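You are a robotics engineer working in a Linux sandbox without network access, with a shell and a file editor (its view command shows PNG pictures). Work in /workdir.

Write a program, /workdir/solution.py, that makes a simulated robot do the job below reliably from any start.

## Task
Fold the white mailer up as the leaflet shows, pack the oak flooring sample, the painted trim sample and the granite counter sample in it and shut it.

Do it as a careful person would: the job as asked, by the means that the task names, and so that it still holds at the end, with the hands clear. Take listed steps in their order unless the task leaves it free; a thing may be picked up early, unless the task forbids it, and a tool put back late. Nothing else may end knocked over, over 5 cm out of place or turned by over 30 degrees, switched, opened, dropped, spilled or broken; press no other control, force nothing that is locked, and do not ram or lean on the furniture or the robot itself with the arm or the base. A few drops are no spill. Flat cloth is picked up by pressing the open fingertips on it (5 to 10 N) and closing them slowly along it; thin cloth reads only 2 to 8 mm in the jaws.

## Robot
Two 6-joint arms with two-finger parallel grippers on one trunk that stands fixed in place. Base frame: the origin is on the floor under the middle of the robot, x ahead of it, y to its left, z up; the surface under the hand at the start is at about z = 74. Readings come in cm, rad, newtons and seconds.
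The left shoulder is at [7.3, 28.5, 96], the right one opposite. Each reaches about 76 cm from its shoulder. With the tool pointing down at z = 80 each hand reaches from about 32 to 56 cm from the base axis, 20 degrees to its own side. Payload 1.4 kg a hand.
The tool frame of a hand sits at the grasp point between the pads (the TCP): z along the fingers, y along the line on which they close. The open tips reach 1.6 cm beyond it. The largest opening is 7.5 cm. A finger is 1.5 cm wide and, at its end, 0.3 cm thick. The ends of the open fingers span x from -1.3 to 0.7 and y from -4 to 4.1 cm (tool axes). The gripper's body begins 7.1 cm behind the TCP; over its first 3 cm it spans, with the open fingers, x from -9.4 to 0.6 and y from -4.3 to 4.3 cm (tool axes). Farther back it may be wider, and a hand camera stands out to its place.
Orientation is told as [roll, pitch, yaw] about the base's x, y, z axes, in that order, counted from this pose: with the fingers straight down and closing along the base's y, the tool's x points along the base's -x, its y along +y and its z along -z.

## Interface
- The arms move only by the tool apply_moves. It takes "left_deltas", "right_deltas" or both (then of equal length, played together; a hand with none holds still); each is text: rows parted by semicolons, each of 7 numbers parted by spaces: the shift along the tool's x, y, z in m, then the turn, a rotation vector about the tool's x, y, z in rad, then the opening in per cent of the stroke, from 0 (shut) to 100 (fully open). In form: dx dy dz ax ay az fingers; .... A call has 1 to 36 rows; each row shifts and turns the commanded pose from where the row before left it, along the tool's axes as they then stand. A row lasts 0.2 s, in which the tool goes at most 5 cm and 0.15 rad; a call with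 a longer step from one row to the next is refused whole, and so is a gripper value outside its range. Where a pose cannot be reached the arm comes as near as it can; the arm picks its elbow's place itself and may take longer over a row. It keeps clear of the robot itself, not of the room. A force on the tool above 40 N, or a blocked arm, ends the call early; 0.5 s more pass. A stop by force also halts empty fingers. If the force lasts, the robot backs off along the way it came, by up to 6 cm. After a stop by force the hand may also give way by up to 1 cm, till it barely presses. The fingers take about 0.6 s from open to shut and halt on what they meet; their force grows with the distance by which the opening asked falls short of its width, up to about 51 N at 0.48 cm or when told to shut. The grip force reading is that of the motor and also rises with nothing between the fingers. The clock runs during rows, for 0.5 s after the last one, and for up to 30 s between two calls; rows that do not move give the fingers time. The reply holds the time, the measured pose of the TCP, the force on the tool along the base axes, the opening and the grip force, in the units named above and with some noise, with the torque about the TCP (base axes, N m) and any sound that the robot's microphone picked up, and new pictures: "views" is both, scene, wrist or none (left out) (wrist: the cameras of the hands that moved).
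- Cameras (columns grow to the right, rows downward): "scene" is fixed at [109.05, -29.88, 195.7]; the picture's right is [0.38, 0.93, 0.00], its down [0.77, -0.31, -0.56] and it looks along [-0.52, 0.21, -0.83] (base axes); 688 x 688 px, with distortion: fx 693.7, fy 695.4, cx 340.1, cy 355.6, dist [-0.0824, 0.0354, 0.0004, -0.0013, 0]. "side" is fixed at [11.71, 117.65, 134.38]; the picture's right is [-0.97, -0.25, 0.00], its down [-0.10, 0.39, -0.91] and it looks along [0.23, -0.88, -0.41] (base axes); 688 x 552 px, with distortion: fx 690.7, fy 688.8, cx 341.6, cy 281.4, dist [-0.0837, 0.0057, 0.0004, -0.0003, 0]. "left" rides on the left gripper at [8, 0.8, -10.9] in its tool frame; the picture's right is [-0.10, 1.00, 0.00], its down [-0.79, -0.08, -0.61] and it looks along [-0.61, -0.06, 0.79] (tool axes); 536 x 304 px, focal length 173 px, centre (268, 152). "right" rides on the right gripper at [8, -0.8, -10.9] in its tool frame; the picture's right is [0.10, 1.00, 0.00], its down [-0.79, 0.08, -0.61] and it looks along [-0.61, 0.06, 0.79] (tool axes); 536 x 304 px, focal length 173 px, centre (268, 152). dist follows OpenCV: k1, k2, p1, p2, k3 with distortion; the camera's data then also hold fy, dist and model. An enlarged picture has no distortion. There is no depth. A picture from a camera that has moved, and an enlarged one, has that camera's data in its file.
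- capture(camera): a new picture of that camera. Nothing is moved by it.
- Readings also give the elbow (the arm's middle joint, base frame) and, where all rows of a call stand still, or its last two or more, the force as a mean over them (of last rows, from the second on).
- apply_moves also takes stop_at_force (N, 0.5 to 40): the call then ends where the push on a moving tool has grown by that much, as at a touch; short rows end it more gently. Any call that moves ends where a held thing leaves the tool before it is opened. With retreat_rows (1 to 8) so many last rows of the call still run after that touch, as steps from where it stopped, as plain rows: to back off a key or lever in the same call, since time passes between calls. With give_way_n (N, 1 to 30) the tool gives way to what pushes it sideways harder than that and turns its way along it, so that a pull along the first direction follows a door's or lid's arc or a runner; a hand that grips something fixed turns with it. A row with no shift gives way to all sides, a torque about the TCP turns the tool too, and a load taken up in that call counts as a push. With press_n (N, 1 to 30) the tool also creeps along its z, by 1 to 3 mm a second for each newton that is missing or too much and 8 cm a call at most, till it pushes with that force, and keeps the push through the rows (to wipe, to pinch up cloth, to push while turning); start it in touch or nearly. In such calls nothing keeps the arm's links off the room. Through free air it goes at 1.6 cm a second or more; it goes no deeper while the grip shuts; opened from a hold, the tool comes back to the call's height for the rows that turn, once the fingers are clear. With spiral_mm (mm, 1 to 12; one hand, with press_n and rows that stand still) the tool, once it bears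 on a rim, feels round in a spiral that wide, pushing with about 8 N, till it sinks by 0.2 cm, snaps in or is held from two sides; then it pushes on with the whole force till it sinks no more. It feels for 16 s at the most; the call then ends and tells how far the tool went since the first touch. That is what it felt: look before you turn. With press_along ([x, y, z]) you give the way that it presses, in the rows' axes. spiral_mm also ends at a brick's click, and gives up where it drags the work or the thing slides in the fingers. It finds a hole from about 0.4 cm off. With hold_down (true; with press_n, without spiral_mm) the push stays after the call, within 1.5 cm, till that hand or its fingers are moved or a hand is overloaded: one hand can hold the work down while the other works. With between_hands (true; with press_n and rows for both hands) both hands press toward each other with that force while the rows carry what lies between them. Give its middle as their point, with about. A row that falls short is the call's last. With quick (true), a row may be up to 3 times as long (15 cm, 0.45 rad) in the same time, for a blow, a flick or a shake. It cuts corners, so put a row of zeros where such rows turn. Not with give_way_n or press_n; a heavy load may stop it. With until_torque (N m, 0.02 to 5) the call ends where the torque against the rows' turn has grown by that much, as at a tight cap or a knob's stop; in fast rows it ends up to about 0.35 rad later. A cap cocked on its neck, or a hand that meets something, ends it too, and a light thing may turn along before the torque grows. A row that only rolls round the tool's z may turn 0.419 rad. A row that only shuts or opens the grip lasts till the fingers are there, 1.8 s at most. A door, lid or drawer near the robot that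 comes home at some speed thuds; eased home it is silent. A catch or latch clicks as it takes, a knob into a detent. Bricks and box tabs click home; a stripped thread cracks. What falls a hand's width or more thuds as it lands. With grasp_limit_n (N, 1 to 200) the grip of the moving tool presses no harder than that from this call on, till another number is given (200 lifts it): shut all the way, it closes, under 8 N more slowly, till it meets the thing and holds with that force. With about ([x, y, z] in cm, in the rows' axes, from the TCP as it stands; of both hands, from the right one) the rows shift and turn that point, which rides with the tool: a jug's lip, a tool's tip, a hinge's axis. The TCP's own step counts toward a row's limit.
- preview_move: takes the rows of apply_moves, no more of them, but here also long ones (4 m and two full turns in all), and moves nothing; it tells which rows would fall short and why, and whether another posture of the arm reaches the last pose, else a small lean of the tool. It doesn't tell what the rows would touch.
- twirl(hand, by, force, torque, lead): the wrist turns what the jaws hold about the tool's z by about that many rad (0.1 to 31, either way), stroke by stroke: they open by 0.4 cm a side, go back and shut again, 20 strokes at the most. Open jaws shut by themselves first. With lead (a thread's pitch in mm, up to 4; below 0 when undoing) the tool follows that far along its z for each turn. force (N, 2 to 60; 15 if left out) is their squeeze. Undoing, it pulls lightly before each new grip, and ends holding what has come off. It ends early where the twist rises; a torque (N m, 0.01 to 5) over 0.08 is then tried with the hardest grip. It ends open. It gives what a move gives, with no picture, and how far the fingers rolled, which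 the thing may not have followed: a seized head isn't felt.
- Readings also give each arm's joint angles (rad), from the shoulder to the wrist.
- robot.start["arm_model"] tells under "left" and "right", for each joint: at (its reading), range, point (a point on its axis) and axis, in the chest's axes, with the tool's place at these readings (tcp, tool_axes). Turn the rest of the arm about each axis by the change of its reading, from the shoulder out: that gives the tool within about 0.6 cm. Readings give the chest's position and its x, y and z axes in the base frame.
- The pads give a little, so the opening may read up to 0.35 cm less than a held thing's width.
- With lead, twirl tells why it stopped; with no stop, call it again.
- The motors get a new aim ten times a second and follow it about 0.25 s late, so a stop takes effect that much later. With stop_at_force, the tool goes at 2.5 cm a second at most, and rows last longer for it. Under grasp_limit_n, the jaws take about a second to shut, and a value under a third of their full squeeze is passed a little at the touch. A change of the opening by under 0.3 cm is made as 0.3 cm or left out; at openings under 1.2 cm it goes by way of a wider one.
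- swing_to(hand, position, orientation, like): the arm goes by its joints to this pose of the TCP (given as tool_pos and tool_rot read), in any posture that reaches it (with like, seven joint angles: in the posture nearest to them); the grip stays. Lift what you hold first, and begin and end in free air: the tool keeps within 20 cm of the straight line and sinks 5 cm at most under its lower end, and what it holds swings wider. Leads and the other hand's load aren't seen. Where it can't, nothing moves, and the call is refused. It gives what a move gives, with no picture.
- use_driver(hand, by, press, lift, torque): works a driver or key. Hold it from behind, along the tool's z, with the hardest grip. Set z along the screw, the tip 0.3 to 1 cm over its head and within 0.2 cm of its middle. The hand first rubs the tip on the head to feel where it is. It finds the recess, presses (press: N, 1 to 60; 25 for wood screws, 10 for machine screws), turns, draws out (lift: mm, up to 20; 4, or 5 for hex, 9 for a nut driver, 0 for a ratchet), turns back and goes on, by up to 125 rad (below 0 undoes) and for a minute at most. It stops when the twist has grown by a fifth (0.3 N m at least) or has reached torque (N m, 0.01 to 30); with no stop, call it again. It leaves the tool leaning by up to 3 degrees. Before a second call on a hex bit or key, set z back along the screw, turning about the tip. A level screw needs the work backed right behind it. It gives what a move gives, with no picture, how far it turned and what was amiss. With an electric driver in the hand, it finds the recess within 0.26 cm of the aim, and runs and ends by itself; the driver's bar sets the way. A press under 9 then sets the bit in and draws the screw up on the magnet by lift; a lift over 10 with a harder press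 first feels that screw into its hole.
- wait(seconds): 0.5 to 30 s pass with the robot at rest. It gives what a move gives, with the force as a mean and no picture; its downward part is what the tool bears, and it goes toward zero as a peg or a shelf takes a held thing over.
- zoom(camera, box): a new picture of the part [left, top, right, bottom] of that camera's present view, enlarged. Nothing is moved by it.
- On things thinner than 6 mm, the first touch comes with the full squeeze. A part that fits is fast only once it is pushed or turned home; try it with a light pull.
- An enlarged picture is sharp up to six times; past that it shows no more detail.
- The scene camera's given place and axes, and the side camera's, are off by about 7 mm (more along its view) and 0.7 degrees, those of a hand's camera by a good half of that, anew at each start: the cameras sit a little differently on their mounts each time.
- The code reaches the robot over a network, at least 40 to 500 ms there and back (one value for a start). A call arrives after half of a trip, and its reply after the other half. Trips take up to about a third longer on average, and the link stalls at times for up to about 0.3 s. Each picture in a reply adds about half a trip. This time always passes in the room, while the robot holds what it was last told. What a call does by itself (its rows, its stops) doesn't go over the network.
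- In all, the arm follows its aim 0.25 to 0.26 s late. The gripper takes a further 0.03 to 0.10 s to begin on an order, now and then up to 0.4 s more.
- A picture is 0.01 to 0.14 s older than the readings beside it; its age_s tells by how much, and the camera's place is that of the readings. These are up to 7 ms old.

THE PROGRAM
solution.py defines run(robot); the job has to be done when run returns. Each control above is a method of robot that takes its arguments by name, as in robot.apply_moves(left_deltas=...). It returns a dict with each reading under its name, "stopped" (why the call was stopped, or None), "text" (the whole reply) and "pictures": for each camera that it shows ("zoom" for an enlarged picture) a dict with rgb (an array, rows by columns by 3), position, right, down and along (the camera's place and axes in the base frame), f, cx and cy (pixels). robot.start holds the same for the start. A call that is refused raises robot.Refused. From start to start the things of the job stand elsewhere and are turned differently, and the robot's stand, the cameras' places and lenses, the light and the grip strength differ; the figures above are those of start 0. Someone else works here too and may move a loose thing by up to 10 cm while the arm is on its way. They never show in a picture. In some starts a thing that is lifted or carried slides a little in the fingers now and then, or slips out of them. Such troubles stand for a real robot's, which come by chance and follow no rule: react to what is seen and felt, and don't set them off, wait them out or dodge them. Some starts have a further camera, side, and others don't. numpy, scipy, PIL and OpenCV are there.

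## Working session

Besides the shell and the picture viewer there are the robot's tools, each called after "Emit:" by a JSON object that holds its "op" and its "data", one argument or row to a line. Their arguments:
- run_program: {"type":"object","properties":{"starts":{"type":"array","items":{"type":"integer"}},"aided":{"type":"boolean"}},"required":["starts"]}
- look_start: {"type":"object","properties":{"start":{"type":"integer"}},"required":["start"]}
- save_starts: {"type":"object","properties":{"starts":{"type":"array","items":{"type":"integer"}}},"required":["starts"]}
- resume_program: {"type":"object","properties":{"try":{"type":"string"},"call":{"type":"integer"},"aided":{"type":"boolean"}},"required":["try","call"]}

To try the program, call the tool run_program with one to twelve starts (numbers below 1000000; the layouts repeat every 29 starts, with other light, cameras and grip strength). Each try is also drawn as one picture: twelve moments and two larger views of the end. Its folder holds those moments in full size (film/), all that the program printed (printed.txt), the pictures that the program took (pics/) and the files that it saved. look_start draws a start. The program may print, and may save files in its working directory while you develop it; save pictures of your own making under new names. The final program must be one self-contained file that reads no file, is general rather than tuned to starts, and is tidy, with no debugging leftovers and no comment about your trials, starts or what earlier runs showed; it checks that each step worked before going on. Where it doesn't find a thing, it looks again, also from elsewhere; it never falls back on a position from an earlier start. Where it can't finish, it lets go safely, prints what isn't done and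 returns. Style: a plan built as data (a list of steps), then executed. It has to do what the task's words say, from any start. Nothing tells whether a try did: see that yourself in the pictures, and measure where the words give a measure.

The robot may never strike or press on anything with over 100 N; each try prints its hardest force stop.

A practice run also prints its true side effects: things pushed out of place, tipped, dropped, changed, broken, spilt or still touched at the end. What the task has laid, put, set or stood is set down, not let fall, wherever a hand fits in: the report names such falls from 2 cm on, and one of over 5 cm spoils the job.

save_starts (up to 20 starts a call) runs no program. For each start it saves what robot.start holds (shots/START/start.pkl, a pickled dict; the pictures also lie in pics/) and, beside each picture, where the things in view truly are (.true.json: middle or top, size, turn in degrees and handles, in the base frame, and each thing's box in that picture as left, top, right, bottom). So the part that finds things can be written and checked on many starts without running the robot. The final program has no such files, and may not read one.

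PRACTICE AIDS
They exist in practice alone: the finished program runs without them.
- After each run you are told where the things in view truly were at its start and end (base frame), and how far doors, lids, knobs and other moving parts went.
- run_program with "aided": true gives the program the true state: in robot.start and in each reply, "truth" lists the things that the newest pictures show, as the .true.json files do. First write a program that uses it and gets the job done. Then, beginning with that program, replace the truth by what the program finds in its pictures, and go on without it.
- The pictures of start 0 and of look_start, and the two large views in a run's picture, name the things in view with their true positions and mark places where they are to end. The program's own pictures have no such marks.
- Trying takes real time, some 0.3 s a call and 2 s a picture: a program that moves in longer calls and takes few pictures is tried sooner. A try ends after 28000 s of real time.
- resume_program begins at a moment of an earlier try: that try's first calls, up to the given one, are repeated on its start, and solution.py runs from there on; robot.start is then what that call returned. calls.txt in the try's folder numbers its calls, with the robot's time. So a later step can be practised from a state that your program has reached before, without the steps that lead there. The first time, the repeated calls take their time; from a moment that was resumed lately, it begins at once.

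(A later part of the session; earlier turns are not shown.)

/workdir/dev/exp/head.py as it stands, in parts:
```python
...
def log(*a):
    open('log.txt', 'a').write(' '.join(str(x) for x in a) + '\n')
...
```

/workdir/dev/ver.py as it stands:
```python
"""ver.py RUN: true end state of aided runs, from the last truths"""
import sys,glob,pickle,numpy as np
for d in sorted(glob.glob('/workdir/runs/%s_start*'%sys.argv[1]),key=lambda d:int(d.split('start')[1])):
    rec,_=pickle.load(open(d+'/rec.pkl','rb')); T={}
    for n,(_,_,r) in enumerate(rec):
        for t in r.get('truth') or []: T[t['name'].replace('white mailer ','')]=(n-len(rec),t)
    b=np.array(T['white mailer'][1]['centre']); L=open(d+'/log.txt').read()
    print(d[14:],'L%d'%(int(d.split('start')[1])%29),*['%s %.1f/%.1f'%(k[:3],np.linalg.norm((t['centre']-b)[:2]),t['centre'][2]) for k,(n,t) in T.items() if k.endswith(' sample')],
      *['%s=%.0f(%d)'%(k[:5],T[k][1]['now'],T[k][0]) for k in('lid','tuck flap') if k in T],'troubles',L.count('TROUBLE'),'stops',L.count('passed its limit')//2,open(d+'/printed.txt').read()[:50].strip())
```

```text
truly, at the end (base frame, cm): white mailer middle [37.4, 1.7, 74.1], turned -95.0 degrees; oak flooring sample middle [38.0, 2.4, 75.1], turned -96.0 degrees; white mailer inside top [37.8, 1.6, 74.3], turned -95.0 degrees; painted trim sample middle [38.2, 1.4, 76.7], turned 80.0 degrees; granite counter sample middle [38.1, 1.9, 78.3], turned 85.0 degrees; white mailer right wall top middle [36.6, -7.3, 81.3], turned to 89.5 degrees (shut 90.0, open 0.0); white mailer left wall top middle [38.1, 10.6, 81.3], turned to 84.6 degrees (shut 90.0, open 0.0); white mailer left front ear middle [35.1, 10.9, 77.6], turned to 89.5 degrees (shut 90.0, open 0.0); white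 mailer right front ear middle [33.6, -7.1, 77.6], turned to 89.5 degrees (shut 90.0, open 0.0); white mailer right outer wall middle [36.6, -7.7, 77.7], turned to 89.6 degrees (shut 90.0, open 0.0); white mailer left outer wall middle [38.1, 11.0, 77.7], turned to 89.6 degrees (shut 90.0, open 0.0); white mailer right inner wall middle [36.6, -6.9, 77.8], turned to 89.9 degrees (shut 90.0, open 0.0); white mailer right lid wing middle [36.9, -6.4, 78.4], turned to 92.3 degrees (shut 90.0, open 0.0); white mailer right back ear middle [39.5, -7.6, 77.5], turned to 89.5 degrees (shut 90.0, open 0.0); white mailer left inner wall middle [38.1, 10.3, 77.8], turned to 94.8 degrees (shut 90.0, open 0.0); white mailer left lid wing middle [38.2, 9.6, 78.4], turned to 94.7 degrees (shut 90.0, open 0.0)
truly, parts that move: white mailer left front ear turns from 90 (shut) to 0 (open) degrees: -0 at the start, -71.4 to 90.1 on the way, 89.5 at the end; white mailer front wall turns from 90 (shut) to 0 (open) degrees: 0 at the start, 0 to 159.2 on the way, 89.3 at the end; white mailer left outer wall turns from 90 (shut) to 0 (open) degrees: -0 at the start, -0 to 90.4 on the way, 89.6 at the end; white mailer right front ear turns from 90 (shut) to 0 (open) degrees: -0 at the start, -71.4 to 90 on the way, 89.5 at the end; white mailer left wall top turns from 90 (shut) to 0 (open) degrees: 0 at the start, 0 to 86 on the way, 84.6 at the end; white mailer left inner wall turns from 90 (shut) to 0 (open) degrees: 0 at the start, 0 to 131.7 on the way, 94.8 at the end; white mailer right outer wall turns from 90 (shut) to 0 (open) degrees: -0 at the start, -2 to 90.3 on the way, 89.6 at the end; white mailer right wall top turns from 90 (shut) to 0 (open) degrees: 0 at the start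, 0 to 96.6 on the way, 89.5 at the end
The mailer is folded, packed and shut.

start 250: the program ran to its end; ended at 496 s after 385 calls; force stops 0; side effects: none; picture: runs/075_start250/film.png
truly, at the start (base frame, cm): white mailer middle [44.2, -13.9, 74.1], turned -96.0 degrees; oak flooring sample middle [46.8, 24.6, 74.8], turned 150.0 degrees; white mailer inside top [44.6, -13.9, 74.3], turned -96.0 degrees; painted trim sample middle [60.8, -42.1, 74.8], turned -74.0 degrees; granite counter sample middle [48.0, -50.6, 74.8], turned -129.0 degrees; white mailer left front ear middle [36.7, -1.6, 74.1], turned to -0.0 degrees (shut 90.0, open 0.0); white mailer front wall middle [35.4, -12.9, 74.1], turned to 0.0 degrees (shut 90.0, open 0.0); white mailer left outer wall middle [45.6, -1.0, 74.1], turned to -0.0 degrees (shut 90.0, open 0.0); white mailer left wall top middle [46.0, 2.8, 74.1], turned to 0.0 degrees (shut 90.0, open 0.0); white mailer left inner wall middle [46.4, 6.6, 74.1], turned to 0.0 degrees (shut 90.0, open 0.0); white mailer right front ear middle [34.2, -24.2, 74.1], turned to -0.0 degrees (shut 90.0, open 0.0); white mailer left back ear middle [54.2, -3.5, 74.1], turned to 0.0 degrees (shut 90.0, open 0.0); white mailer back wall middle [53.1, -14.8, 74.1], turned to -0.0 degrees (shut 90.0, open 0.0); white mailer right inner wall middle [42.0, -34.3, 74.1], turned to 0.0 degrees (shut 90.0, open 0.0); white mailer right outer wall middle [42.8, -26.7, 74.1], turned to -0.0 degrees (shut 90.0, open 0.0); white mailer right wall top middle [42.4, -30.6, 74.1], turned to 0.0 degrees (shut 90.0, open 0.0)
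truly, at the end (base frame, cm): white mailer middle [39.9, 1.0, 74.1], turned -92.0 degrees; oak flooring sample middle [40.6, 1.5, 75.1], turned 87.0 degrees; white mailer inside top [40.3, 1.0, 74.3], turned -92.0 degrees; painted trim sample middle [40.4, 1.4, 76.7], turned 87.0 degrees; granite counter sample middle [39.9, 0.3, 78.3], turned -91.0 degrees; white mailer right wall top middle [39.5, -8.0, 81.3], turned to 89.0 degrees (shut 90.0, open 0.0); white mailer left wall top middle [40.3, 10.0, 81.3], turned to 89.0 degrees (shut 90.0, open 0.0); white mailer right front ear middle [36.5, -7.9, 77.6], turned to 89.5 degrees (shut 90.0, open 0.0); white mailer left front ear middle [37.2, 10.1, 77.6], turned to 89.5 degrees (shut 90.0, open 0.0); white mailer right outer wall middle [39.5, -8.3, 77.7], turned to 89.6 degrees (shut 90.0, open 0.0); white mailer left outer wall middle [40.3, 10.4, 77.7], turned to 89.6 degrees (shut 90.0, open 0.0); white mailer right inner wall middle [39.5, -7.6, 77.8], turned to 90.5 degrees (shut 90.0, open 0.0); white mailer right lid wing middle [39.8, -6.9, 78.4], turned to 95.7 degrees (shut 90.0, open 0.0); white mailer left inner wall middle [40.2, 9.6, 77.8], turned to 90.5 degrees (shut 90.0, open 0.0); white mailer right back ear middle [42.5, -8.1, 77.5], turned to 89.5 degrees (shut 90.0, open 0.0); white mailer left lid wing middle [40.4, 9.0, 78.4], turned to 93.9 degrees (shut 90.0, open 0.0)
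truly, parts that move: white mailer left front ear turns from 90 (shut) to 0 (open) degrees: -0 at the start, -74.7 to 90 on the way, 89.5 at the end; white mailer front wall turns from 90 (shut) to 0 (open) degrees: 0 at the start, 0 to 160.2 on the way, 89.3 at the end; white mailer left outer wall turns from 90 (shut) to 0 (open) degrees: -0 at the start, -0 to 90.4 on the way, 89.6 at the end; white mailer left wall top turns from 90 (shut) to 0 (open) degrees: 0 at the start, 0 to 90.3 on the way, 89 at the end; white mailer left inner wall turns from 90 (shut) to 0 (open) degrees: 0 at the start, 0 to 129.8 on the way, 90.5 at the end; white mailer right front ear turns from 90 (shut) to 0 (open) degrees: -0 at the start, -74.7 to 90.1 on the way, 89.5 at the end; white mailer left back ear turns from 90 (shut) to 0 (open) degrees: 0 at the start, 0 to 90.5 on the way, 89.5 at the end; white mailer back wall turns from 90 (shut) to 0 (open) degrees: -0 at the start, -0.1 to 91.1 on the way, 91 at the end
The mailer is folded, packed and shut.

start 251: the program ran to its end; ended at 720 s after 480 calls; force stops 0; side effects: none; picture: runs/075_start251/film.png
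truly, at the start (base frame, cm): white mailer middle [36.2, -24.5, 74.1], turned -137.0 degrees; oak flooring sample middle [70.8, -20.5, 74.8], turned -148.0 degrees; white mailer inside top [36.5, -24.8, 74.3], turned -137.0 degrees; painted trim sample middle [38.5, -55.9, 74.8], turned -26.0 degrees; granite counter sample middle [8.7, -46.8, 74.8], turned -77.0 degrees; white mailer left front ear middle [38.5, -10.3, 74.1], turned to -0.0 degrees (shut 90.0, open 0.0); white mailer front wall middle [30.1, -18.0, 74.1], turned to 0.0 degrees (shut 90.0, open 0.0); white mailer left outer wall middle [45.7, -15.7, 74.1], turned to -0.0 degrees (shut 90.0, open 0.0); white mailer left wall top middle [48.5, -13.1, 74.1], turned to 0.0 degrees (shut 90.0, open 0.0); white mailer right front ear middle [21.9, -25.9, 74.1], turned to -0.0 degrees (shut 90.0, open 0.0); white mailer left inner wall middle [51.3, -10.5, 74.1], turned to 0.0 degrees (shut 90.0, open 0.0); white mailer right inner wall middle [21.1, -38.6, 74.1], turned to 0.0 degrees (shut 90.0, open 0.0); white mailer right wall top middle [23.9, -36.0, 74.1], turned to 0.0 degrees (shut 90.0, open 0.0); white mailer right lid wing middle [40.3, -44.9, 74.1], turned to 0.0 degrees (shut 90.0, open 0.0); white mailer right back ear middle [33.9, -38.7, 74.1], turned to 0.0 degrees (shut 90.0, open 0.0); white mailer left back ear middle [50.6, -23.2, 74.1], turned to 0.0 degrees (shut 90.0, open 0.0)
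truly, at the end (base frame, cm): white mailer middle [40.5, -15.4, 74.1], turned -101.0 degrees; oak flooring sample middle [41.5, -16.6, 75.1], turned -105.0 degrees; white mailer inside top [40.9, -15.5, 74.3], turned -101.0 degrees; painted trim sample middle [41.1, -14.8, 76.7], turned -103.0 degrees; granite counter sample middle [40.6, -16.6, 78.3], turned 76.0 degrees; white mailer right wall top middle [38.8, -24.2, 81.3], turned to 89.6 degrees (shut 90.0, open 0.0); white mailer right front ear middle [35.8, -23.6, 77.6], turned to 89.5 degrees (shut 90.0, open 0.0); white mailer right outer wall middle [38.7, -24.6, 77.7], turned to 89.6 degrees (shut 90.0, open 0.0); white mailer left front ear middle [39.2, -6.0, 77.6], turned to 89.5 degrees (shut 90.0, open 0.0); white mailer left wall top middle [42.2, -6.5, 81.3], turned to 87.8 degrees (shut 90.0, open 0.0); white mailer right inner wall middle [38.8, -23.9, 77.8], turned to 89.8 degrees (shut 90.0, open 0.0); white mailer right lid wing middle [39.1, -23.4, 78.4], turned to 90.3 degrees (shut 90.0, open 0.0); white mailer right back ear middle [41.6, -24.8, 77.5], turned to 89.5 degrees (shut 90.0, open 0.0); white mailer left outer wall middle [42.3, -6.2, 77.7], turned to 89.6 degrees (shut 90.0, open 0.0); white mailer left inner wall middle [42.2, -6.9, 77.8], turned to 91.6 degrees (shut 90.0, open 0.0); white mailer left lid wing middle [42.2, -7.3, 78.4], turned to 89.2 degrees (shut 90.0, open 0.0)
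truly, parts that move: white mailer left front ear turns from 90 (shut) to 0 (open) degrees: -0 at the start, -27.9 to 89.8 on the way, 89.5 at the end; white mailer front wall turns from 90 (shut) to 0 (open) degrees: 0 at the start, 0 to 147.3 on the way, 89.3 at the end; white mailer left outer wall turns from 90 (shut) to 0 (open) degrees: -0 at the start, -0.6 to 90.2 on the way, 89.6 at the end; white mailer left wall top turns from 90 (shut) to 0 (open) degrees: 0 at the start, -2 to 90.2 on the way, 87.8 at the end; white mailer right front ear turns from 90 (shut) to 0 (open) degrees: -0 at the start, -27.9 to 89.9 on the way, 89.5 at the end; white mailer left inner wall turns from 90 (shut) to 0 (open) degrees: 0 at the start, -2.4 to 112.1 on the way, 91.6 at the end; white mailer right inner wall turns from 90 (shut) to 0 (open) degrees: 0 at the start, 0 to 110.3 on the way, 89.8 at the end; white mailer right wall top turns from 90 (shut) to 0 (open) degrees: 0 at the start, 0 to 98.6 on the way, 89.6 at the end
The mailer is folded, packed and shut.

start 252: the program ran to its end; ended at 633 s after 422 calls; force stops 0; side effects: none; picture: runs/075_start252/film.png
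truly, at the start (base frame, cm): white mailer middle [46.0, 8.7, 74.1], turned -79.0 degrees; oak flooring sample middle [53.7, 46.9, 74.8], turned -120.0 degrees; white mailer inside top [46.4, 8.7, 74.3], turned -79.0 degrees; painted trim sample middle [68.8, -13.9, 74.8], turned -134.0 degrees; granite counter sample middle [50.2, -25.3, 74.8], turned 18.0 degrees; white mailer left front ear middle [35.3, 18.2, 74.1], turned to -0.0 degrees (shut 90.0, open 0.0); white mailer right front ear middle [39.5, -4.2, 74.1], turned to -0.0 degrees (shut 90.0, open 0.0); white mailer left outer wall middle [43.7, 21.3, 74.1], turned to -0.0 degrees (shut 90.0, open 0.0); white mailer left wall top middle [43.0, 25.2, 74.1], turned to 0.0 degrees (shut 90.0, open 0.0); white mailer left inner wall middle [42.3, 28.9, 74.1], turned to 0.0 degrees (shut 90.0, open 0.0); white mailer front wall middle [37.3, 7.0, 74.1], turned to 0.0 degrees (shut 90.0, open 0.0); white mailer right outer wall middle [48.4, -4.0, 74.1], turned to -0.0 degrees (shut 90.0, open 0.0); white mailer right wall top middle [49.1, -7.8, 74.1], turned to 0.0 degrees (shut 90.0, open 0.0); white mailer right inner wall middle [49.8, -11.6, 74.1], turned to 0.0 degrees (shut 90.0, open 0.0); white mailer left back ear middle [52.6, 21.5, 74.1], turned to 0.0 degrees (shut 90.0, open 0.0); white mailer back wall middle [54.8, 10.3, 74.1], turned to -0.0 degrees (shut 90.0, open 0.0)
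truly, at the end (base frame, cm): white mailer middle [37.5, 0.5, 74.1], turned -100.0 degrees; oak flooring sample middle [39.1, 0.7, 75.1], turned 81.0 degrees; white mailer inside top [37.9, 0.4, 74.3], turned -100.0 degrees; painted trim sample middle [38.8, 0.4, 76.7], turned -97.0 degrees; granite counter sample middle [38.7, 0.2, 78.3], turned 83.0 degrees; white mailer right wall top middle [35.9, -8.4, 81.3], turned to 87.1 degrees (shut 90.0, open 0.0); white mailer left front ear middle [36.1, 9.9, 77.6], turned to 89.5 degrees (shut 90.0, open 0.0); white mailer left wall top middle [39.1, 9.3, 81.3], turned to 89.7 degrees (shut 90.0, open 0.0); white mailer right outer wall middle [35.9, -8.7, 77.7], turned to 89.6 degrees (shut 90.0, open 0.0); white mailer right front ear middle [33.0, -7.9, 77.6], turned to 89.5 degrees (shut 90.0, open 0.0); white mailer left outer wall middle [39.2, 9.7, 77.7], turned to 89.6 degrees (shut 90.0, open 0.0); white mailer right inner wall middle [36.0, -8.0, 77.8], turned to 92.3 degrees (shut 90.0, open 0.0); white mailer right back ear middle [38.8, -8.9, 77.5], turned to 89.5 degrees (shut 90.0, open 0.0); white mailer right lid wing middle [36.3, -7.5, 78.4], turned to 94.3 degrees (shut 90.0, open 0.0); white mailer left inner wall middle [39.0, 9.0, 77.8], turned to 89.7 degrees (shut 90.0, open 0.0); white mailer left lid wing middle [39.2, 8.5, 78.4], turned to 89.2 degrees (shut 90.0, open 0.0)
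truly, parts that move: white mailer left front ear turns from 90 (shut) to 0 (open) degrees: -0 at the start, -73 to 90 on the way, 89.5 at the end; white mailer right front ear turns from 90 (shut) to 0 (open) degrees: -0 at the start, -73 to 90 on the way, 89.5 at the end; white mailer left outer wall turns from 90 (shut) to 0 (open) degrees: -0 at the start, -0 to 90.3 on the way, 89.6 at the end; white mailer left wall top turns from 90 (shut) to 0 (open) degrees: 0 at the start, 0 to 99.4 on the way, 89.7 at the end; white mailer left inner wall turns from 90 (shut) to 0 (open) degrees: 0 at the start, 0 to 106.9 on the way, 89.7 at the end; white mailer front wall turns from 90 (shut) to 0 (open) degrees: 0 at the start, 0 to 159.7 on the way, 89.3 at the end; white mailer right outer wall turns from 90 (shut) to 0 (open) degrees: -0 at the start, -2.9 to 90.4 on the way, 89.6 at the end; white mailer right wall top turns from 90 (shut) to 0 (open) degrees: 0 at the start, 0 to 88.4 on the way, 87.1 at the end
The mailer is folded, packed and shut.

start 253: the program ran to its end; ended at 677 s after 388 calls; force stops 0; side effects: none; picture: runs/075_start253/film.png
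truly, at the start (base frame, cm): white mailer middle [42.6, -1.4, 74.1], turned -94.0 degrees; oak flooring sample middle [46.6, 39.7, 74.8], turned 104.0 degrees; white mailer inside top [43.0, -1.4, 74.3], turned -94.0 degrees; painted trim sample middle [31.9, -20.6, 74.8], turned 79.0 degrees; granite counter sample middle [52.0, -38.4, 74.8], turned 33.0 degrees; white mailer left front ear middle [34.7, 10.7, 74.1], turned to -0.0 degrees (shut 90.0, open 0.0); white mailer left outer wall middle [43.6, 11.5, 74.1], turned to -0.0 degrees (shut 90.0, open 0.0); white mailer left wall top middle [43.9, 15.4, 74.1], turned to 0.0 degrees (shut 90.0, open 0.0); white mailer front wall middle [33.7, -0.7, 74.1], turned to 0.0 degrees (shut 90.0, open 0.0); white mailer right front ear middle [33.0, -12.1, 74.1], turned to -0.0 degrees (shut 90.0, open 0.0); white mailer left inner wall middle [44.1, 19.2, 74.1], turned to 0.0 degrees (shut 90.0, open 0.0); white mailer right wall top middle [41.4, -18.1, 74.1], turned to 0.0 degrees (shut 90.0, open 0.0); white mailer right inner wall middle [41.1, -21.9, 74.1], turned to 0.0 degrees (shut 90.0, open 0.0); white mailer right outer wall middle [41.7, -14.2, 74.1], turned to -0.0 degrees (shut 90.0, open 0.0); white mailer left back ear middle [52.2, 9.4, 74.1], turned to 0.0 degrees (shut 90.0, open 0.0); white mailer back wall middle [51.6, -2.0, 74.1], turned to -0.0 degrees (shut 90.0, open 0.0)
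truly, at the end (base frame, cm): white mailer middle [37.7, -0.6, 74.1], turned -88.0 degrees; oak flooring sample middle [38.5, -0.3, 75.1], turned -89.0 degrees; white mailer inside top [38.1, -0.6, 74.3], turned -88.0 degrees; painted trim sample middle [38.4, -0.1, 76.7], turned 90.0 degrees; granite counter sample middle [38.4, -0.7, 78.3], turned 90.0 degrees; white mailer left wall top middle [37.4, 8.4, 81.3], turned to 89.7 degrees (shut 90.0, open 0.0); white mailer right wall top middle [38.1, -9.6, 81.3], turned to 89.0 degrees (shut 90.0, open 0.0); white mailer right front ear middle [35.0, -9.7, 77.6], turned to 89.5 degrees (shut 90.0, open 0.0); white mailer left front ear middle [34.4, 8.3, 77.6], turned to 89.5 degrees (shut 90.0, open 0.0); white mailer left outer wall middle [37.4, 8.7, 77.7], turned to 89.6 degrees (shut 90.0, open 0.0); white mailer right outer wall middle [38.1, -10.0, 77.7], turned to 89.6 degrees (shut 90.0, open 0.0); white mailer left inner wall middle [37.4, 8.0, 77.8], turned to 89.8 degrees (shut 90.0, open 0.0); white mailer right inner wall middle [38.1, -9.3, 77.8], turned to 90.4 degrees (shut 90.0, open 0.0); white mailer left lid wing middle [37.6, 7.4, 78.4], turned to 93.4 degrees (shut 90.0, open 0.0); white mailer right lid wing middle [38.2, -8.7, 78.4], turned to 91.5 degrees (shut 90.0, open 0.0); white mailer left back ear middle [40.3, 8.5, 77.5], turned to 89.5 degrees (shut 90.0, open 0.0)
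truly, parts that move: white mailer left front ear turns from 90 (shut) to 0 (open) degrees: -0 at the start, -68.3 to 90 on the way, 89.5 at the end; white mailer left outer wall turns from 90 (shut) to 0 (open) degrees: -0 at the start, -0 to 90.3 on the way, 89.6 at the end; white mailer left wall top turns from 90 (shut) to 0 (open) degrees: 0 at the start, 0 to 99.5 on the way, 89.7 at the end; white mailer front wall turns from 90 (shut) to 0 (open) degrees: 0 at the start, 0 to 158.3 on the way, 89.3 at the end; white mailer right front ear turns from 90 (shut) to 0 (open) degrees: -0 at the start, -68.3 to 90 on the way, 89.5 at the end; white mailer left inner wall turns from 90 (shut) to 0 (open) degrees: 0 at the start, 0 to 105.9 on the way, 89.8 at the end; white mailer right wall top turns from 90 (shut) to 0 (open) degrees: 0 at the start, 0 to 90.5 on the way, 89 at the end; white mailer right inner wall turns from 90 (shut) to 0 (open) degrees: 0 at the start, 0 to 132.8 on the way, 90.4 at the end
The mailer is folded, packed and shut.

start 254: the program ran to its end; ended at 635 s after 402 calls; force stops 0; side effects: none; picture: runs/075_start254/film.png
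truly, at the start (base frame, cm): white mailer middle [42.2, 9.3, 74.1], turned -109.0 degrees; oak flooring sample middle [45.5, 39.2, 74.8], turned -1.0 degrees; white mailer inside top [42.6, 9.2, 74.3], turned -109.0 degrees; painted trim sample middle [53.0, -21.1, 74.8], turned -130.0 degrees; granite counter sample middle [40.0, -25.9, 74.8], turned -8.0 degrees; white mailer left front ear middle [37.7, 23.0, 74.1], turned to -0.0 degrees (shut 90.0, open 0.0); white mailer right inner wall middle [35.4, -10.1, 74.1], turned to 0.0 degrees (shut 90.0, open 0.0); white mailer right wall top middle [36.6, -6.5, 74.1], turned to 0.0 degrees (shut 90.0, open 0.0); white mailer front wall middle [33.8, 12.3, 74.1], turned to 0.0 degrees (shut 90.0, open 0.0); white mailer right outer wall middle [37.9, -2.9, 74.1], turned to -0.0 degrees (shut 90.0, open 0.0); white mailer left outer wall middle [46.5, 21.5, 74.1], turned to -0.0 degrees (shut 90.0, open 0.0); white mailer right front ear middle [30.1, 1.5, 74.1], turned to -0.0 degrees (shut 90.0, open 0.0); white mailer left wall top middle [47.8, 25.1, 74.1], turned to 0.0 degrees (shut 90.0, open 0.0); white mailer left inner wall middle [49.1, 28.7, 74.1], turned to 0.0 degrees (shut 90.0, open 0.0); white mailer right back ear middle [46.7, -4.4, 74.1], turned to 0.0 degrees (shut 90.0, open 0.0); white mailer left back ear middle [54.3, 17.1, 74.1], turned to 0.0 degrees (shut 90.0, open 0.0)
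truly, at the end (base frame, cm): white mailer middle [36.6, 0.3, 74.1], turned -91.0 degrees; oak flooring sample middle [37.5, 0.0, 75.1], turned -92.0 degrees; white mailer inside top [37.0, 0.3, 74.3], turned -91.0 degrees; painted trim sample middle [36.9, -0.9, 76.7], turned -93.0 degrees; granite counter sample middle [36.5, -0.3, 78.3], turned 89.0 degrees; white mailer left wall top middle [36.7, 9.3, 81.3], turned to 90.3 degrees (shut 90.0, open 0.0); white mailer right wall top middle [36.4, -8.7, 81.3], turned to 89.1 degrees (shut 90.0, open 0.0); white mailer left front ear middle [33.7, 9.4, 77.6], turned to 89.5 degrees (shut 90.0, open 0.0); white mailer left outer wall middle [36.8, 9.7, 77.7], turned to 89.6 degrees (shut 90.0, open 0.0); white mailer right front ear middle [33.4, -8.6, 77.6], turned to 89.5 degrees (shut 90.0, open 0.0); white mailer right outer wall middle [36.4, -9.0, 77.7], turned to 89.6 degrees (shut 90.0, open 0.0); white mailer left inner wall middle [36.7, 8.9, 77.8], turned to 89.1 degrees (shut 90.0, open 0.0); white mailer left lid wing middle [36.9, 8.4, 78.4], turned to 92.2 degrees (shut 90.0, open 0.0); white mailer right inner wall middle [36.5, -8.3, 77.8], turned to 90.3 degrees (shut 90.0, open 0.0); white mailer right lid wing middle [36.7, -7.7, 78.4], turned to 93.8 degrees (shut 90.0, open 0.0); white mailer left back ear middle [39.7, 9.3, 77.5], turned to 89.5 degrees (shut 90.0, open 0.0)
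truly, parts that move: white mailer left front ear turns from 90 (shut) to 0 (open) degrees: -0 at the start, -73.3 to 90 on the way, 89.5 at the end; white mailer right inner wall turns from 90 (shut) to 0 (open) degrees: 0 at the start, 0 to 109.3 on the way, 90.3 at the end; white mailer right wall top turns from 90 (shut) to 0 (open) degrees: 0 at the start, 0 to 98.7 on the way, 89.1 at the end; white mailer front wall turns from 90 (shut) to 0 (open) degrees: 0 at the start, 0 to 159.8 on the way, 89.3 at the end; white mailer right outer wall turns from 90 (shut) to 0 (open) degrees: -0 at the start, -2.4 to 90.3 on the way, 89.6 at the end; white mailer left outer wall turns from 90 (shut) to 0 (open) degrees: -0 at the start, -0 to 90.3 on the way, 89.6 at the end; white mailer right front ear turns from 90 (shut) to 0 (open) degrees: -0 at the start, -73.3 to 90 on the way, 89.5 at the end; white mailer left wall top turns from 90 (shut) to 0 (open) degrees: 0 at the start, 0 to 99.1 on the way, 90.3 at the end
The mailer is folded, packed and shut.

start 255: the program ran to its end; ended at 644 s after 372 calls; force stops 0; side effects: none; picture: runs/075_start255/film.png
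truly, at the start (base frame, cm): white mailer middle [42.8, -4.4, 74.1], turned -107.0 degrees; oak flooring sample middle [56.8, 27.3, 74.8], turned -64.0 degrees; white mailer inside top [43.2, -4.5, 74.3], turned -107.0 degrees; painted trim sample middle [67.8, -27.9, 74.8], turned -32.0 degrees; granite counter sample middle [55.2, -40.2, 74.8], turned 133.0 degrees; white mailer right inner wall middle [36.9, -24.1, 74.1], turned to 0.0 degrees (shut 90.0, open 0.0); white mailer right wall top middle [38.0, -20.4, 74.1], turned to 0.0 degrees (shut 90.0, open 0.0); white mailer front wall middle [34.3, -1.8, 74.1], turned to 0.0 degrees (shut 90.0, open 0.0); white mailer right outer wall middle [39.1, -16.7, 74.1], turned to -0.0 degrees (shut 90.0, open 0.0); white mailer left front ear middle [37.7, 9.1, 74.1], turned to -0.0 degrees (shut 90.0, open 0.0); white mailer right back ear middle [48.0, -17.8, 74.1], turned to 0.0 degrees (shut 90.0, open 0.0); white mailer right front ear middle [31.1, -12.7, 74.1], turned to -0.0 degrees (shut 90.0, open 0.0); white mailer left outer wall middle [46.5, 8.0, 74.1], turned to -0.0 degrees (shut 90.0, open 0.0); white mailer right lid wing middle [56.6, -19.8, 74.1], turned to 0.0 degrees (shut 90.0, open 0.0); white mailer left wall top middle [47.6, 11.7, 74.1], turned to 0.0 degrees (shut 90.0, open 0.0); white mailer left inner wall middle [48.7, 15.4, 74.1], turned to 0.0 degrees (shut 90.0, open 0.0)
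truly, at the end (base frame, cm): white mailer middle [39.6, 1.3, 74.1], turned -92.0 degrees; oak flooring sample middle [40.4, 2.0, 75.1], turned -93.0 degrees; white mailer inside top [40.0, 1.3, 74.3], turned -92.0 degrees; painted trim sample middle [40.2, 2.6, 76.7], turned 88.0 degrees; granite counter sample middle [40.2, 1.7, 78.3], turned -92.0 degrees; white mailer right wall top middle [39.4, -7.7, 81.3], turned to 85.3 degrees (shut 90.0, open 0.0); white mailer left wall top middle [39.9, 10.3, 81.3], turned to 88.8 degrees (shut 90.0, open 0.0); white mailer left front ear middle [36.9, 10.4, 77.6], turned to 89.5 degrees (shut 90.0, open 0.0); white mailer right front ear middle [36.3, -7.6, 77.6], turned to 89.5 degrees (shut 90.0, open 0.0); white mailer right outer wall middle [39.4, -8.1, 77.7], turned to 89.6 degrees (shut 90.0, open 0.0); white mailer left outer wall middle [39.9, 10.6, 77.7], turned to 89.6 degrees (shut 90.0, open 0.0); white mailer right inner wall middle [39.4, -7.4, 77.8], turned to 94.1 degrees (shut 90.0, open 0.0); white mailer left inner wall middle [39.9, 9.9, 77.8], turned to 90.6 degrees (shut 90.0, open 0.0); white mailer right lid wing middle [39.6, -6.8, 78.4], turned to 93.1 degrees (shut 90.0, open 0.0); white mailer left lid wing middle [40.1, 9.3, 78.4], turned to 93.9 degrees (shut 90.0, open 0.0); white mailer right back ear middle [42.3, -7.8, 77.5], turned to 89.5 degrees (shut 90.0, open 0.0)
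truly, parts that move: white mailer right inner wall turns from 90 (shut) to 0 (open) degrees: 0 at the start, 0 to 123.4 on the way, 94.1 at the end; white mailer right wall top turns from 90 (shut) to 0 (open) degrees: 0 at the start, 0 to 86.8 on the way, 85.3 at the end; white mailer front wall turns from 90 (shut) to 0 (open) degrees: 0 at the start, 0 to 159.7 on the way, 89.3 at the end; white mailer right outer wall turns from 90 (shut) to 0 (open) degrees: -0 at the start, -4.3 to 90.4 on the way, 89.6 at the end; white mailer left front ear turns from 90 (shut) to 0 (open) degrees: -0 at the start, -72.9 to 90 on the way, 89.5 at the end; white mailer right back ear turns from 90 (shut) to 0 (open) degrees: 0 at the start, 0 to 93.2 on the way, 89.5 at the end; white mailer right front ear turns from 90 (shut) to 0 (open) degrees: -0 at the start, -72.9 to 90 on the way, 89.5 at the end; white mailer left outer wall turns from 90 (shut) to 0 (open) degrees: -0 at the start, -0 to 90.4 on the way, 89.6 at the end
The mailer is folded, packed and shut.
```

```bash
cd /workdir/dev; cat > sum.sh <<'E'
#!/bin/bash
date; python3 ver.py $1 | cut -c1-125
grep -E "TROUBLE|     call|LOST|tilt [1-9]|FORCED|Traceback|False true" /workdir/runs/$1_start*/log.txt | grep -vE "in reach|click, click|the held thing left the tool; the commanded pose is now the measured one$" | sed "s/.workdir.runs.$1_start//; s/.log.txt//" | cut -c1-230
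E
chmod +x sum.sh; ./sum.sh 075; grep -h "in box" /workdir/runs/075_start247/log.txt; grep -A14 "== pack the granite" /workdir/runs/075_start247/log.txt | cut -c1-200
```

```text
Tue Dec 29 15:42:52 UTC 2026
075_start244 L12 oak 1.0/75.1 pai 0.6/76.7 gra 0.6/78.3 lid=92(-5) tuck =88(-5) troubles 1 stops 0 The mailer is folded, pack
075_start245 L13 oak 1.2/75.1 pai 0.9/76.7 gra 0.7/78.3 lid=92(-5) tuck =88(-5) troubles 0 stops 0 The mailer is folded, pack
075_start246 L14 oak 1.4/75.1 pai 1.0/76.7 gra 1.0/78.3 lid=92(-5) tuck =88(-5) troubles 2 stops 0 The mailer is folded, pack
075_start247 L15 oak 1.0/75.1 pai 0.7/76.7 gra 2.7/78.3 lid=92(-5) tuck =88(-5) troubles 5 stops 0 The mailer is folded, pack
075_start248 L16 oak 0.8/75.1 pai 0.5/76.7 gra 1.2/78.3 lid=92(-5) tuck =88(-5) troubles 0 stops 0 The mailer is folded, pack
075_start249 L17 oak 0.9/75.1 pai 0.9/76.7 gra 0.7/78.3 lid=92(-5) tuck =88(-5) troubles 0 stops 0 The mailer is folded, pack
075_start250 L18 oak 0.9/75.1 pai 0.6/76.7 gra 0.7/78.3 lid=92(-5) tuck =88(-5) troubles 0 stops 0 The mailer is folded, pack
075_start251 L19 oak 1.6/75.1 pai 0.8/76.7 gra 1.2/78.3 lid=91(-5) tuck =88(-5) troubles 1 stops 0 The mailer is folded, pack
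075_start252 L20 oak 1.6/75.1 pai 1.3/76.7 gra 1.2/78.3 lid=92(-5) tuck =88(-5) troubles 1 stops 0 The mailer is folded, pack
075_start253 L21 oak 0.9/75.1 pai 0.9/76.7 gra 0.7/78.3 lid=92(-5) tuck =88(-5) troubles 0 stops 0 The mailer is folded, pack
075_start254 L22 oak 0.9/75.1 pai 1.2/76.7 gra 0.6/78.3 lid=92(-5) tuck =88(-5) troubles 0 stops 0 The mailer is folded, pack
075_start255 L23 oak 1.1/75.1 pai 1.4/76.7 gra 0.7/78.3 lid=92(-5) tuck =88(-5) troubles 0 stops 0 The mailer is folded, pack
244:  TROUBLE stopped in row 5 (right hand): the held thing left the tool; the commanded pose is now the measured one @ make_room>shift>convey>move>move call 22 | l tip [-5.8 21.6 23.8] gap 7.50 F [ 0.2 -0.5  0.9] | r tip [ 8.9 24
246:  TROUBLE the granite counter sample is not in the jaws @ pack>bring_to_box>grasp>check_load call 296 | l tip [-9.9 37.5 16.1] gap 7.50 F [ 0.5  0.2 -0.2] | r tip [ 2.8 35.6  0.3] gap 0.00 F [1.1 0.5 0.5]
246:  TROUBLE the wing is not in the jaws @ fold_wings>pinch_wing>note_hold call 373 | l tip [ 5.3  5.4 11.7] gap 0.00 F [ 1.6  0.2 -0.9] | r tip [ 3.5  5.2 10.9] gap 0.59 F [-1.1  0.6  1.1]
247:  TROUBLE stopped in row 4 (right hand): the held thing left the tool; the commanded pose is now the measured one @ make_room>shift>convey>move>move call 14 | l tip [-8.  23.5 24.4] gap 7.50 F [ 0.   1.2 -0.7] | r tip [10.9 21
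247:  TROUBLE stopped in row 5 (right hand): the held thing left the tool; the commanded pose is now the measured one @ make_room>shift>convey>move>move call 25 | l tip [-7.9 23.5 24.4] gap 7.50 F [ 0.2  0.2 -0.3] | r tip [11.2 21
247:  TROUBLE the inner wall stays down @ lift_inner_wall call 110 | l tip [-0.  15.8 14.8] gap 5.49 F [ 5.6 -2.2  0.2] | r tip [4.1 6.1 0.4] gap 0.00 F [-0.3 -0.2 22.4]
247:  TROUBLE the inner wall stays down @ lift_inner_wall call 154 | l tip [3.9 6.1 0.6] gap 0.00 F [ 1.4  0.2 22.1] | r tip [ 0.1 15.5 14.8] gap 5.47 F [ 0.6  0.7 -2. ]
247:  TROUBLE stopped in row 9 (right hand): the held thing left the tool; the commanded pose is now the measured one @ pack>bring_to_box>convey>move>move call 332 | l tip [-9.6 37.8 16.3] gap 7.49 F [-0.4 -0.4 -0.2] | r tip [ 1.1
251:  TROUBLE the wing is not in the jaws @ fold_wings>pinch_wing>note_hold call 423 | l tip [ 5.6  5.2 12. ] gap 0.00 F [-0.1  0.6 -0.7] | r tip [ 4.4  5.9 11.5] gap 0.52 F [-1.2 -1.   3.1]
252:  TROUBLE the painted trim sample is not in the jaws @ pack>bring_to_box>grasp>check_load call 283 | l tip [-10.8  36.7  16.1] gap 7.50 F [ 0.9 -0.3 -0.3] | r tip [17.  23.4  0.4] gap 0.00 F [-0.6  0.1  0.5]
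     in box oak f True true [1.  0.1] z 75.1 tilt 0
     in box paint True true [0.7 0.3] z 76.7 tilt 0
     in box grani True true [0.3 0.2] z 78.3 tilt 0
== pack the granite counter sample call 364 t502
  L71 c369 t508 find_sample<approach q0.81 [38.2 -2.3  1.2] d [-1.2  1.   1.2]
     find grani [ 30.6 -38.1  29.3] d [-0.2  0.9  0.3]
  L72 c374 t515 bring_to_box<pack q0.85 [38.2 -2.3  1.2] d [-1.2  1.   1.2] lwt=75
  L73 c383 t526 lay_in<pack q0.87 [38.2 -2.4  1.2] d [-1.2  0.9  1.2] lwt=73(90)
     in box grani True true [0.3 0.2] z 78.3 tilt 0
== fold the tuck call 384 t529
  L74 c388 t535 reach<hold_lid q0.88 [38.3 -2.4  1.2] d [-1.1  0.9  1.2] rwt=74(90)
  L75 c392 t539 hold_lid<fold_tuck q0.88 [38.3 -2.6  1.6] d [-1.   0.8  1.6]
  L76 c403 t554 carry<fold_tuck q0.87 [38.1 -2.1 -2.7] d [-1.1  0.9  1.3] rw=171(172)
  L77 c407 t557 reach<fold_tuck q0.85 [38.1 -2.1 -2.5] d [-1.1  0.9  1.5] lwt=67
  L78 c418 t575 fold_tuck q0.89 [38.2 -1.4 -5.4] d [-1.1  1.1  1.6] tuck=72(72)
== fold the wings call 418 t575
  L79 c422 t579 reach<pinch_wing q0.88 [38.3 -1.5 -5.4] d [-1.   1.   1.6] lwt=64(90)
  L80 c433 t595 fold_wings q0.86 [37.9 -1.6 -3.6] d [-1.1  1.   1.4] lw=98(100) row=97(90) rw=103(104)
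```

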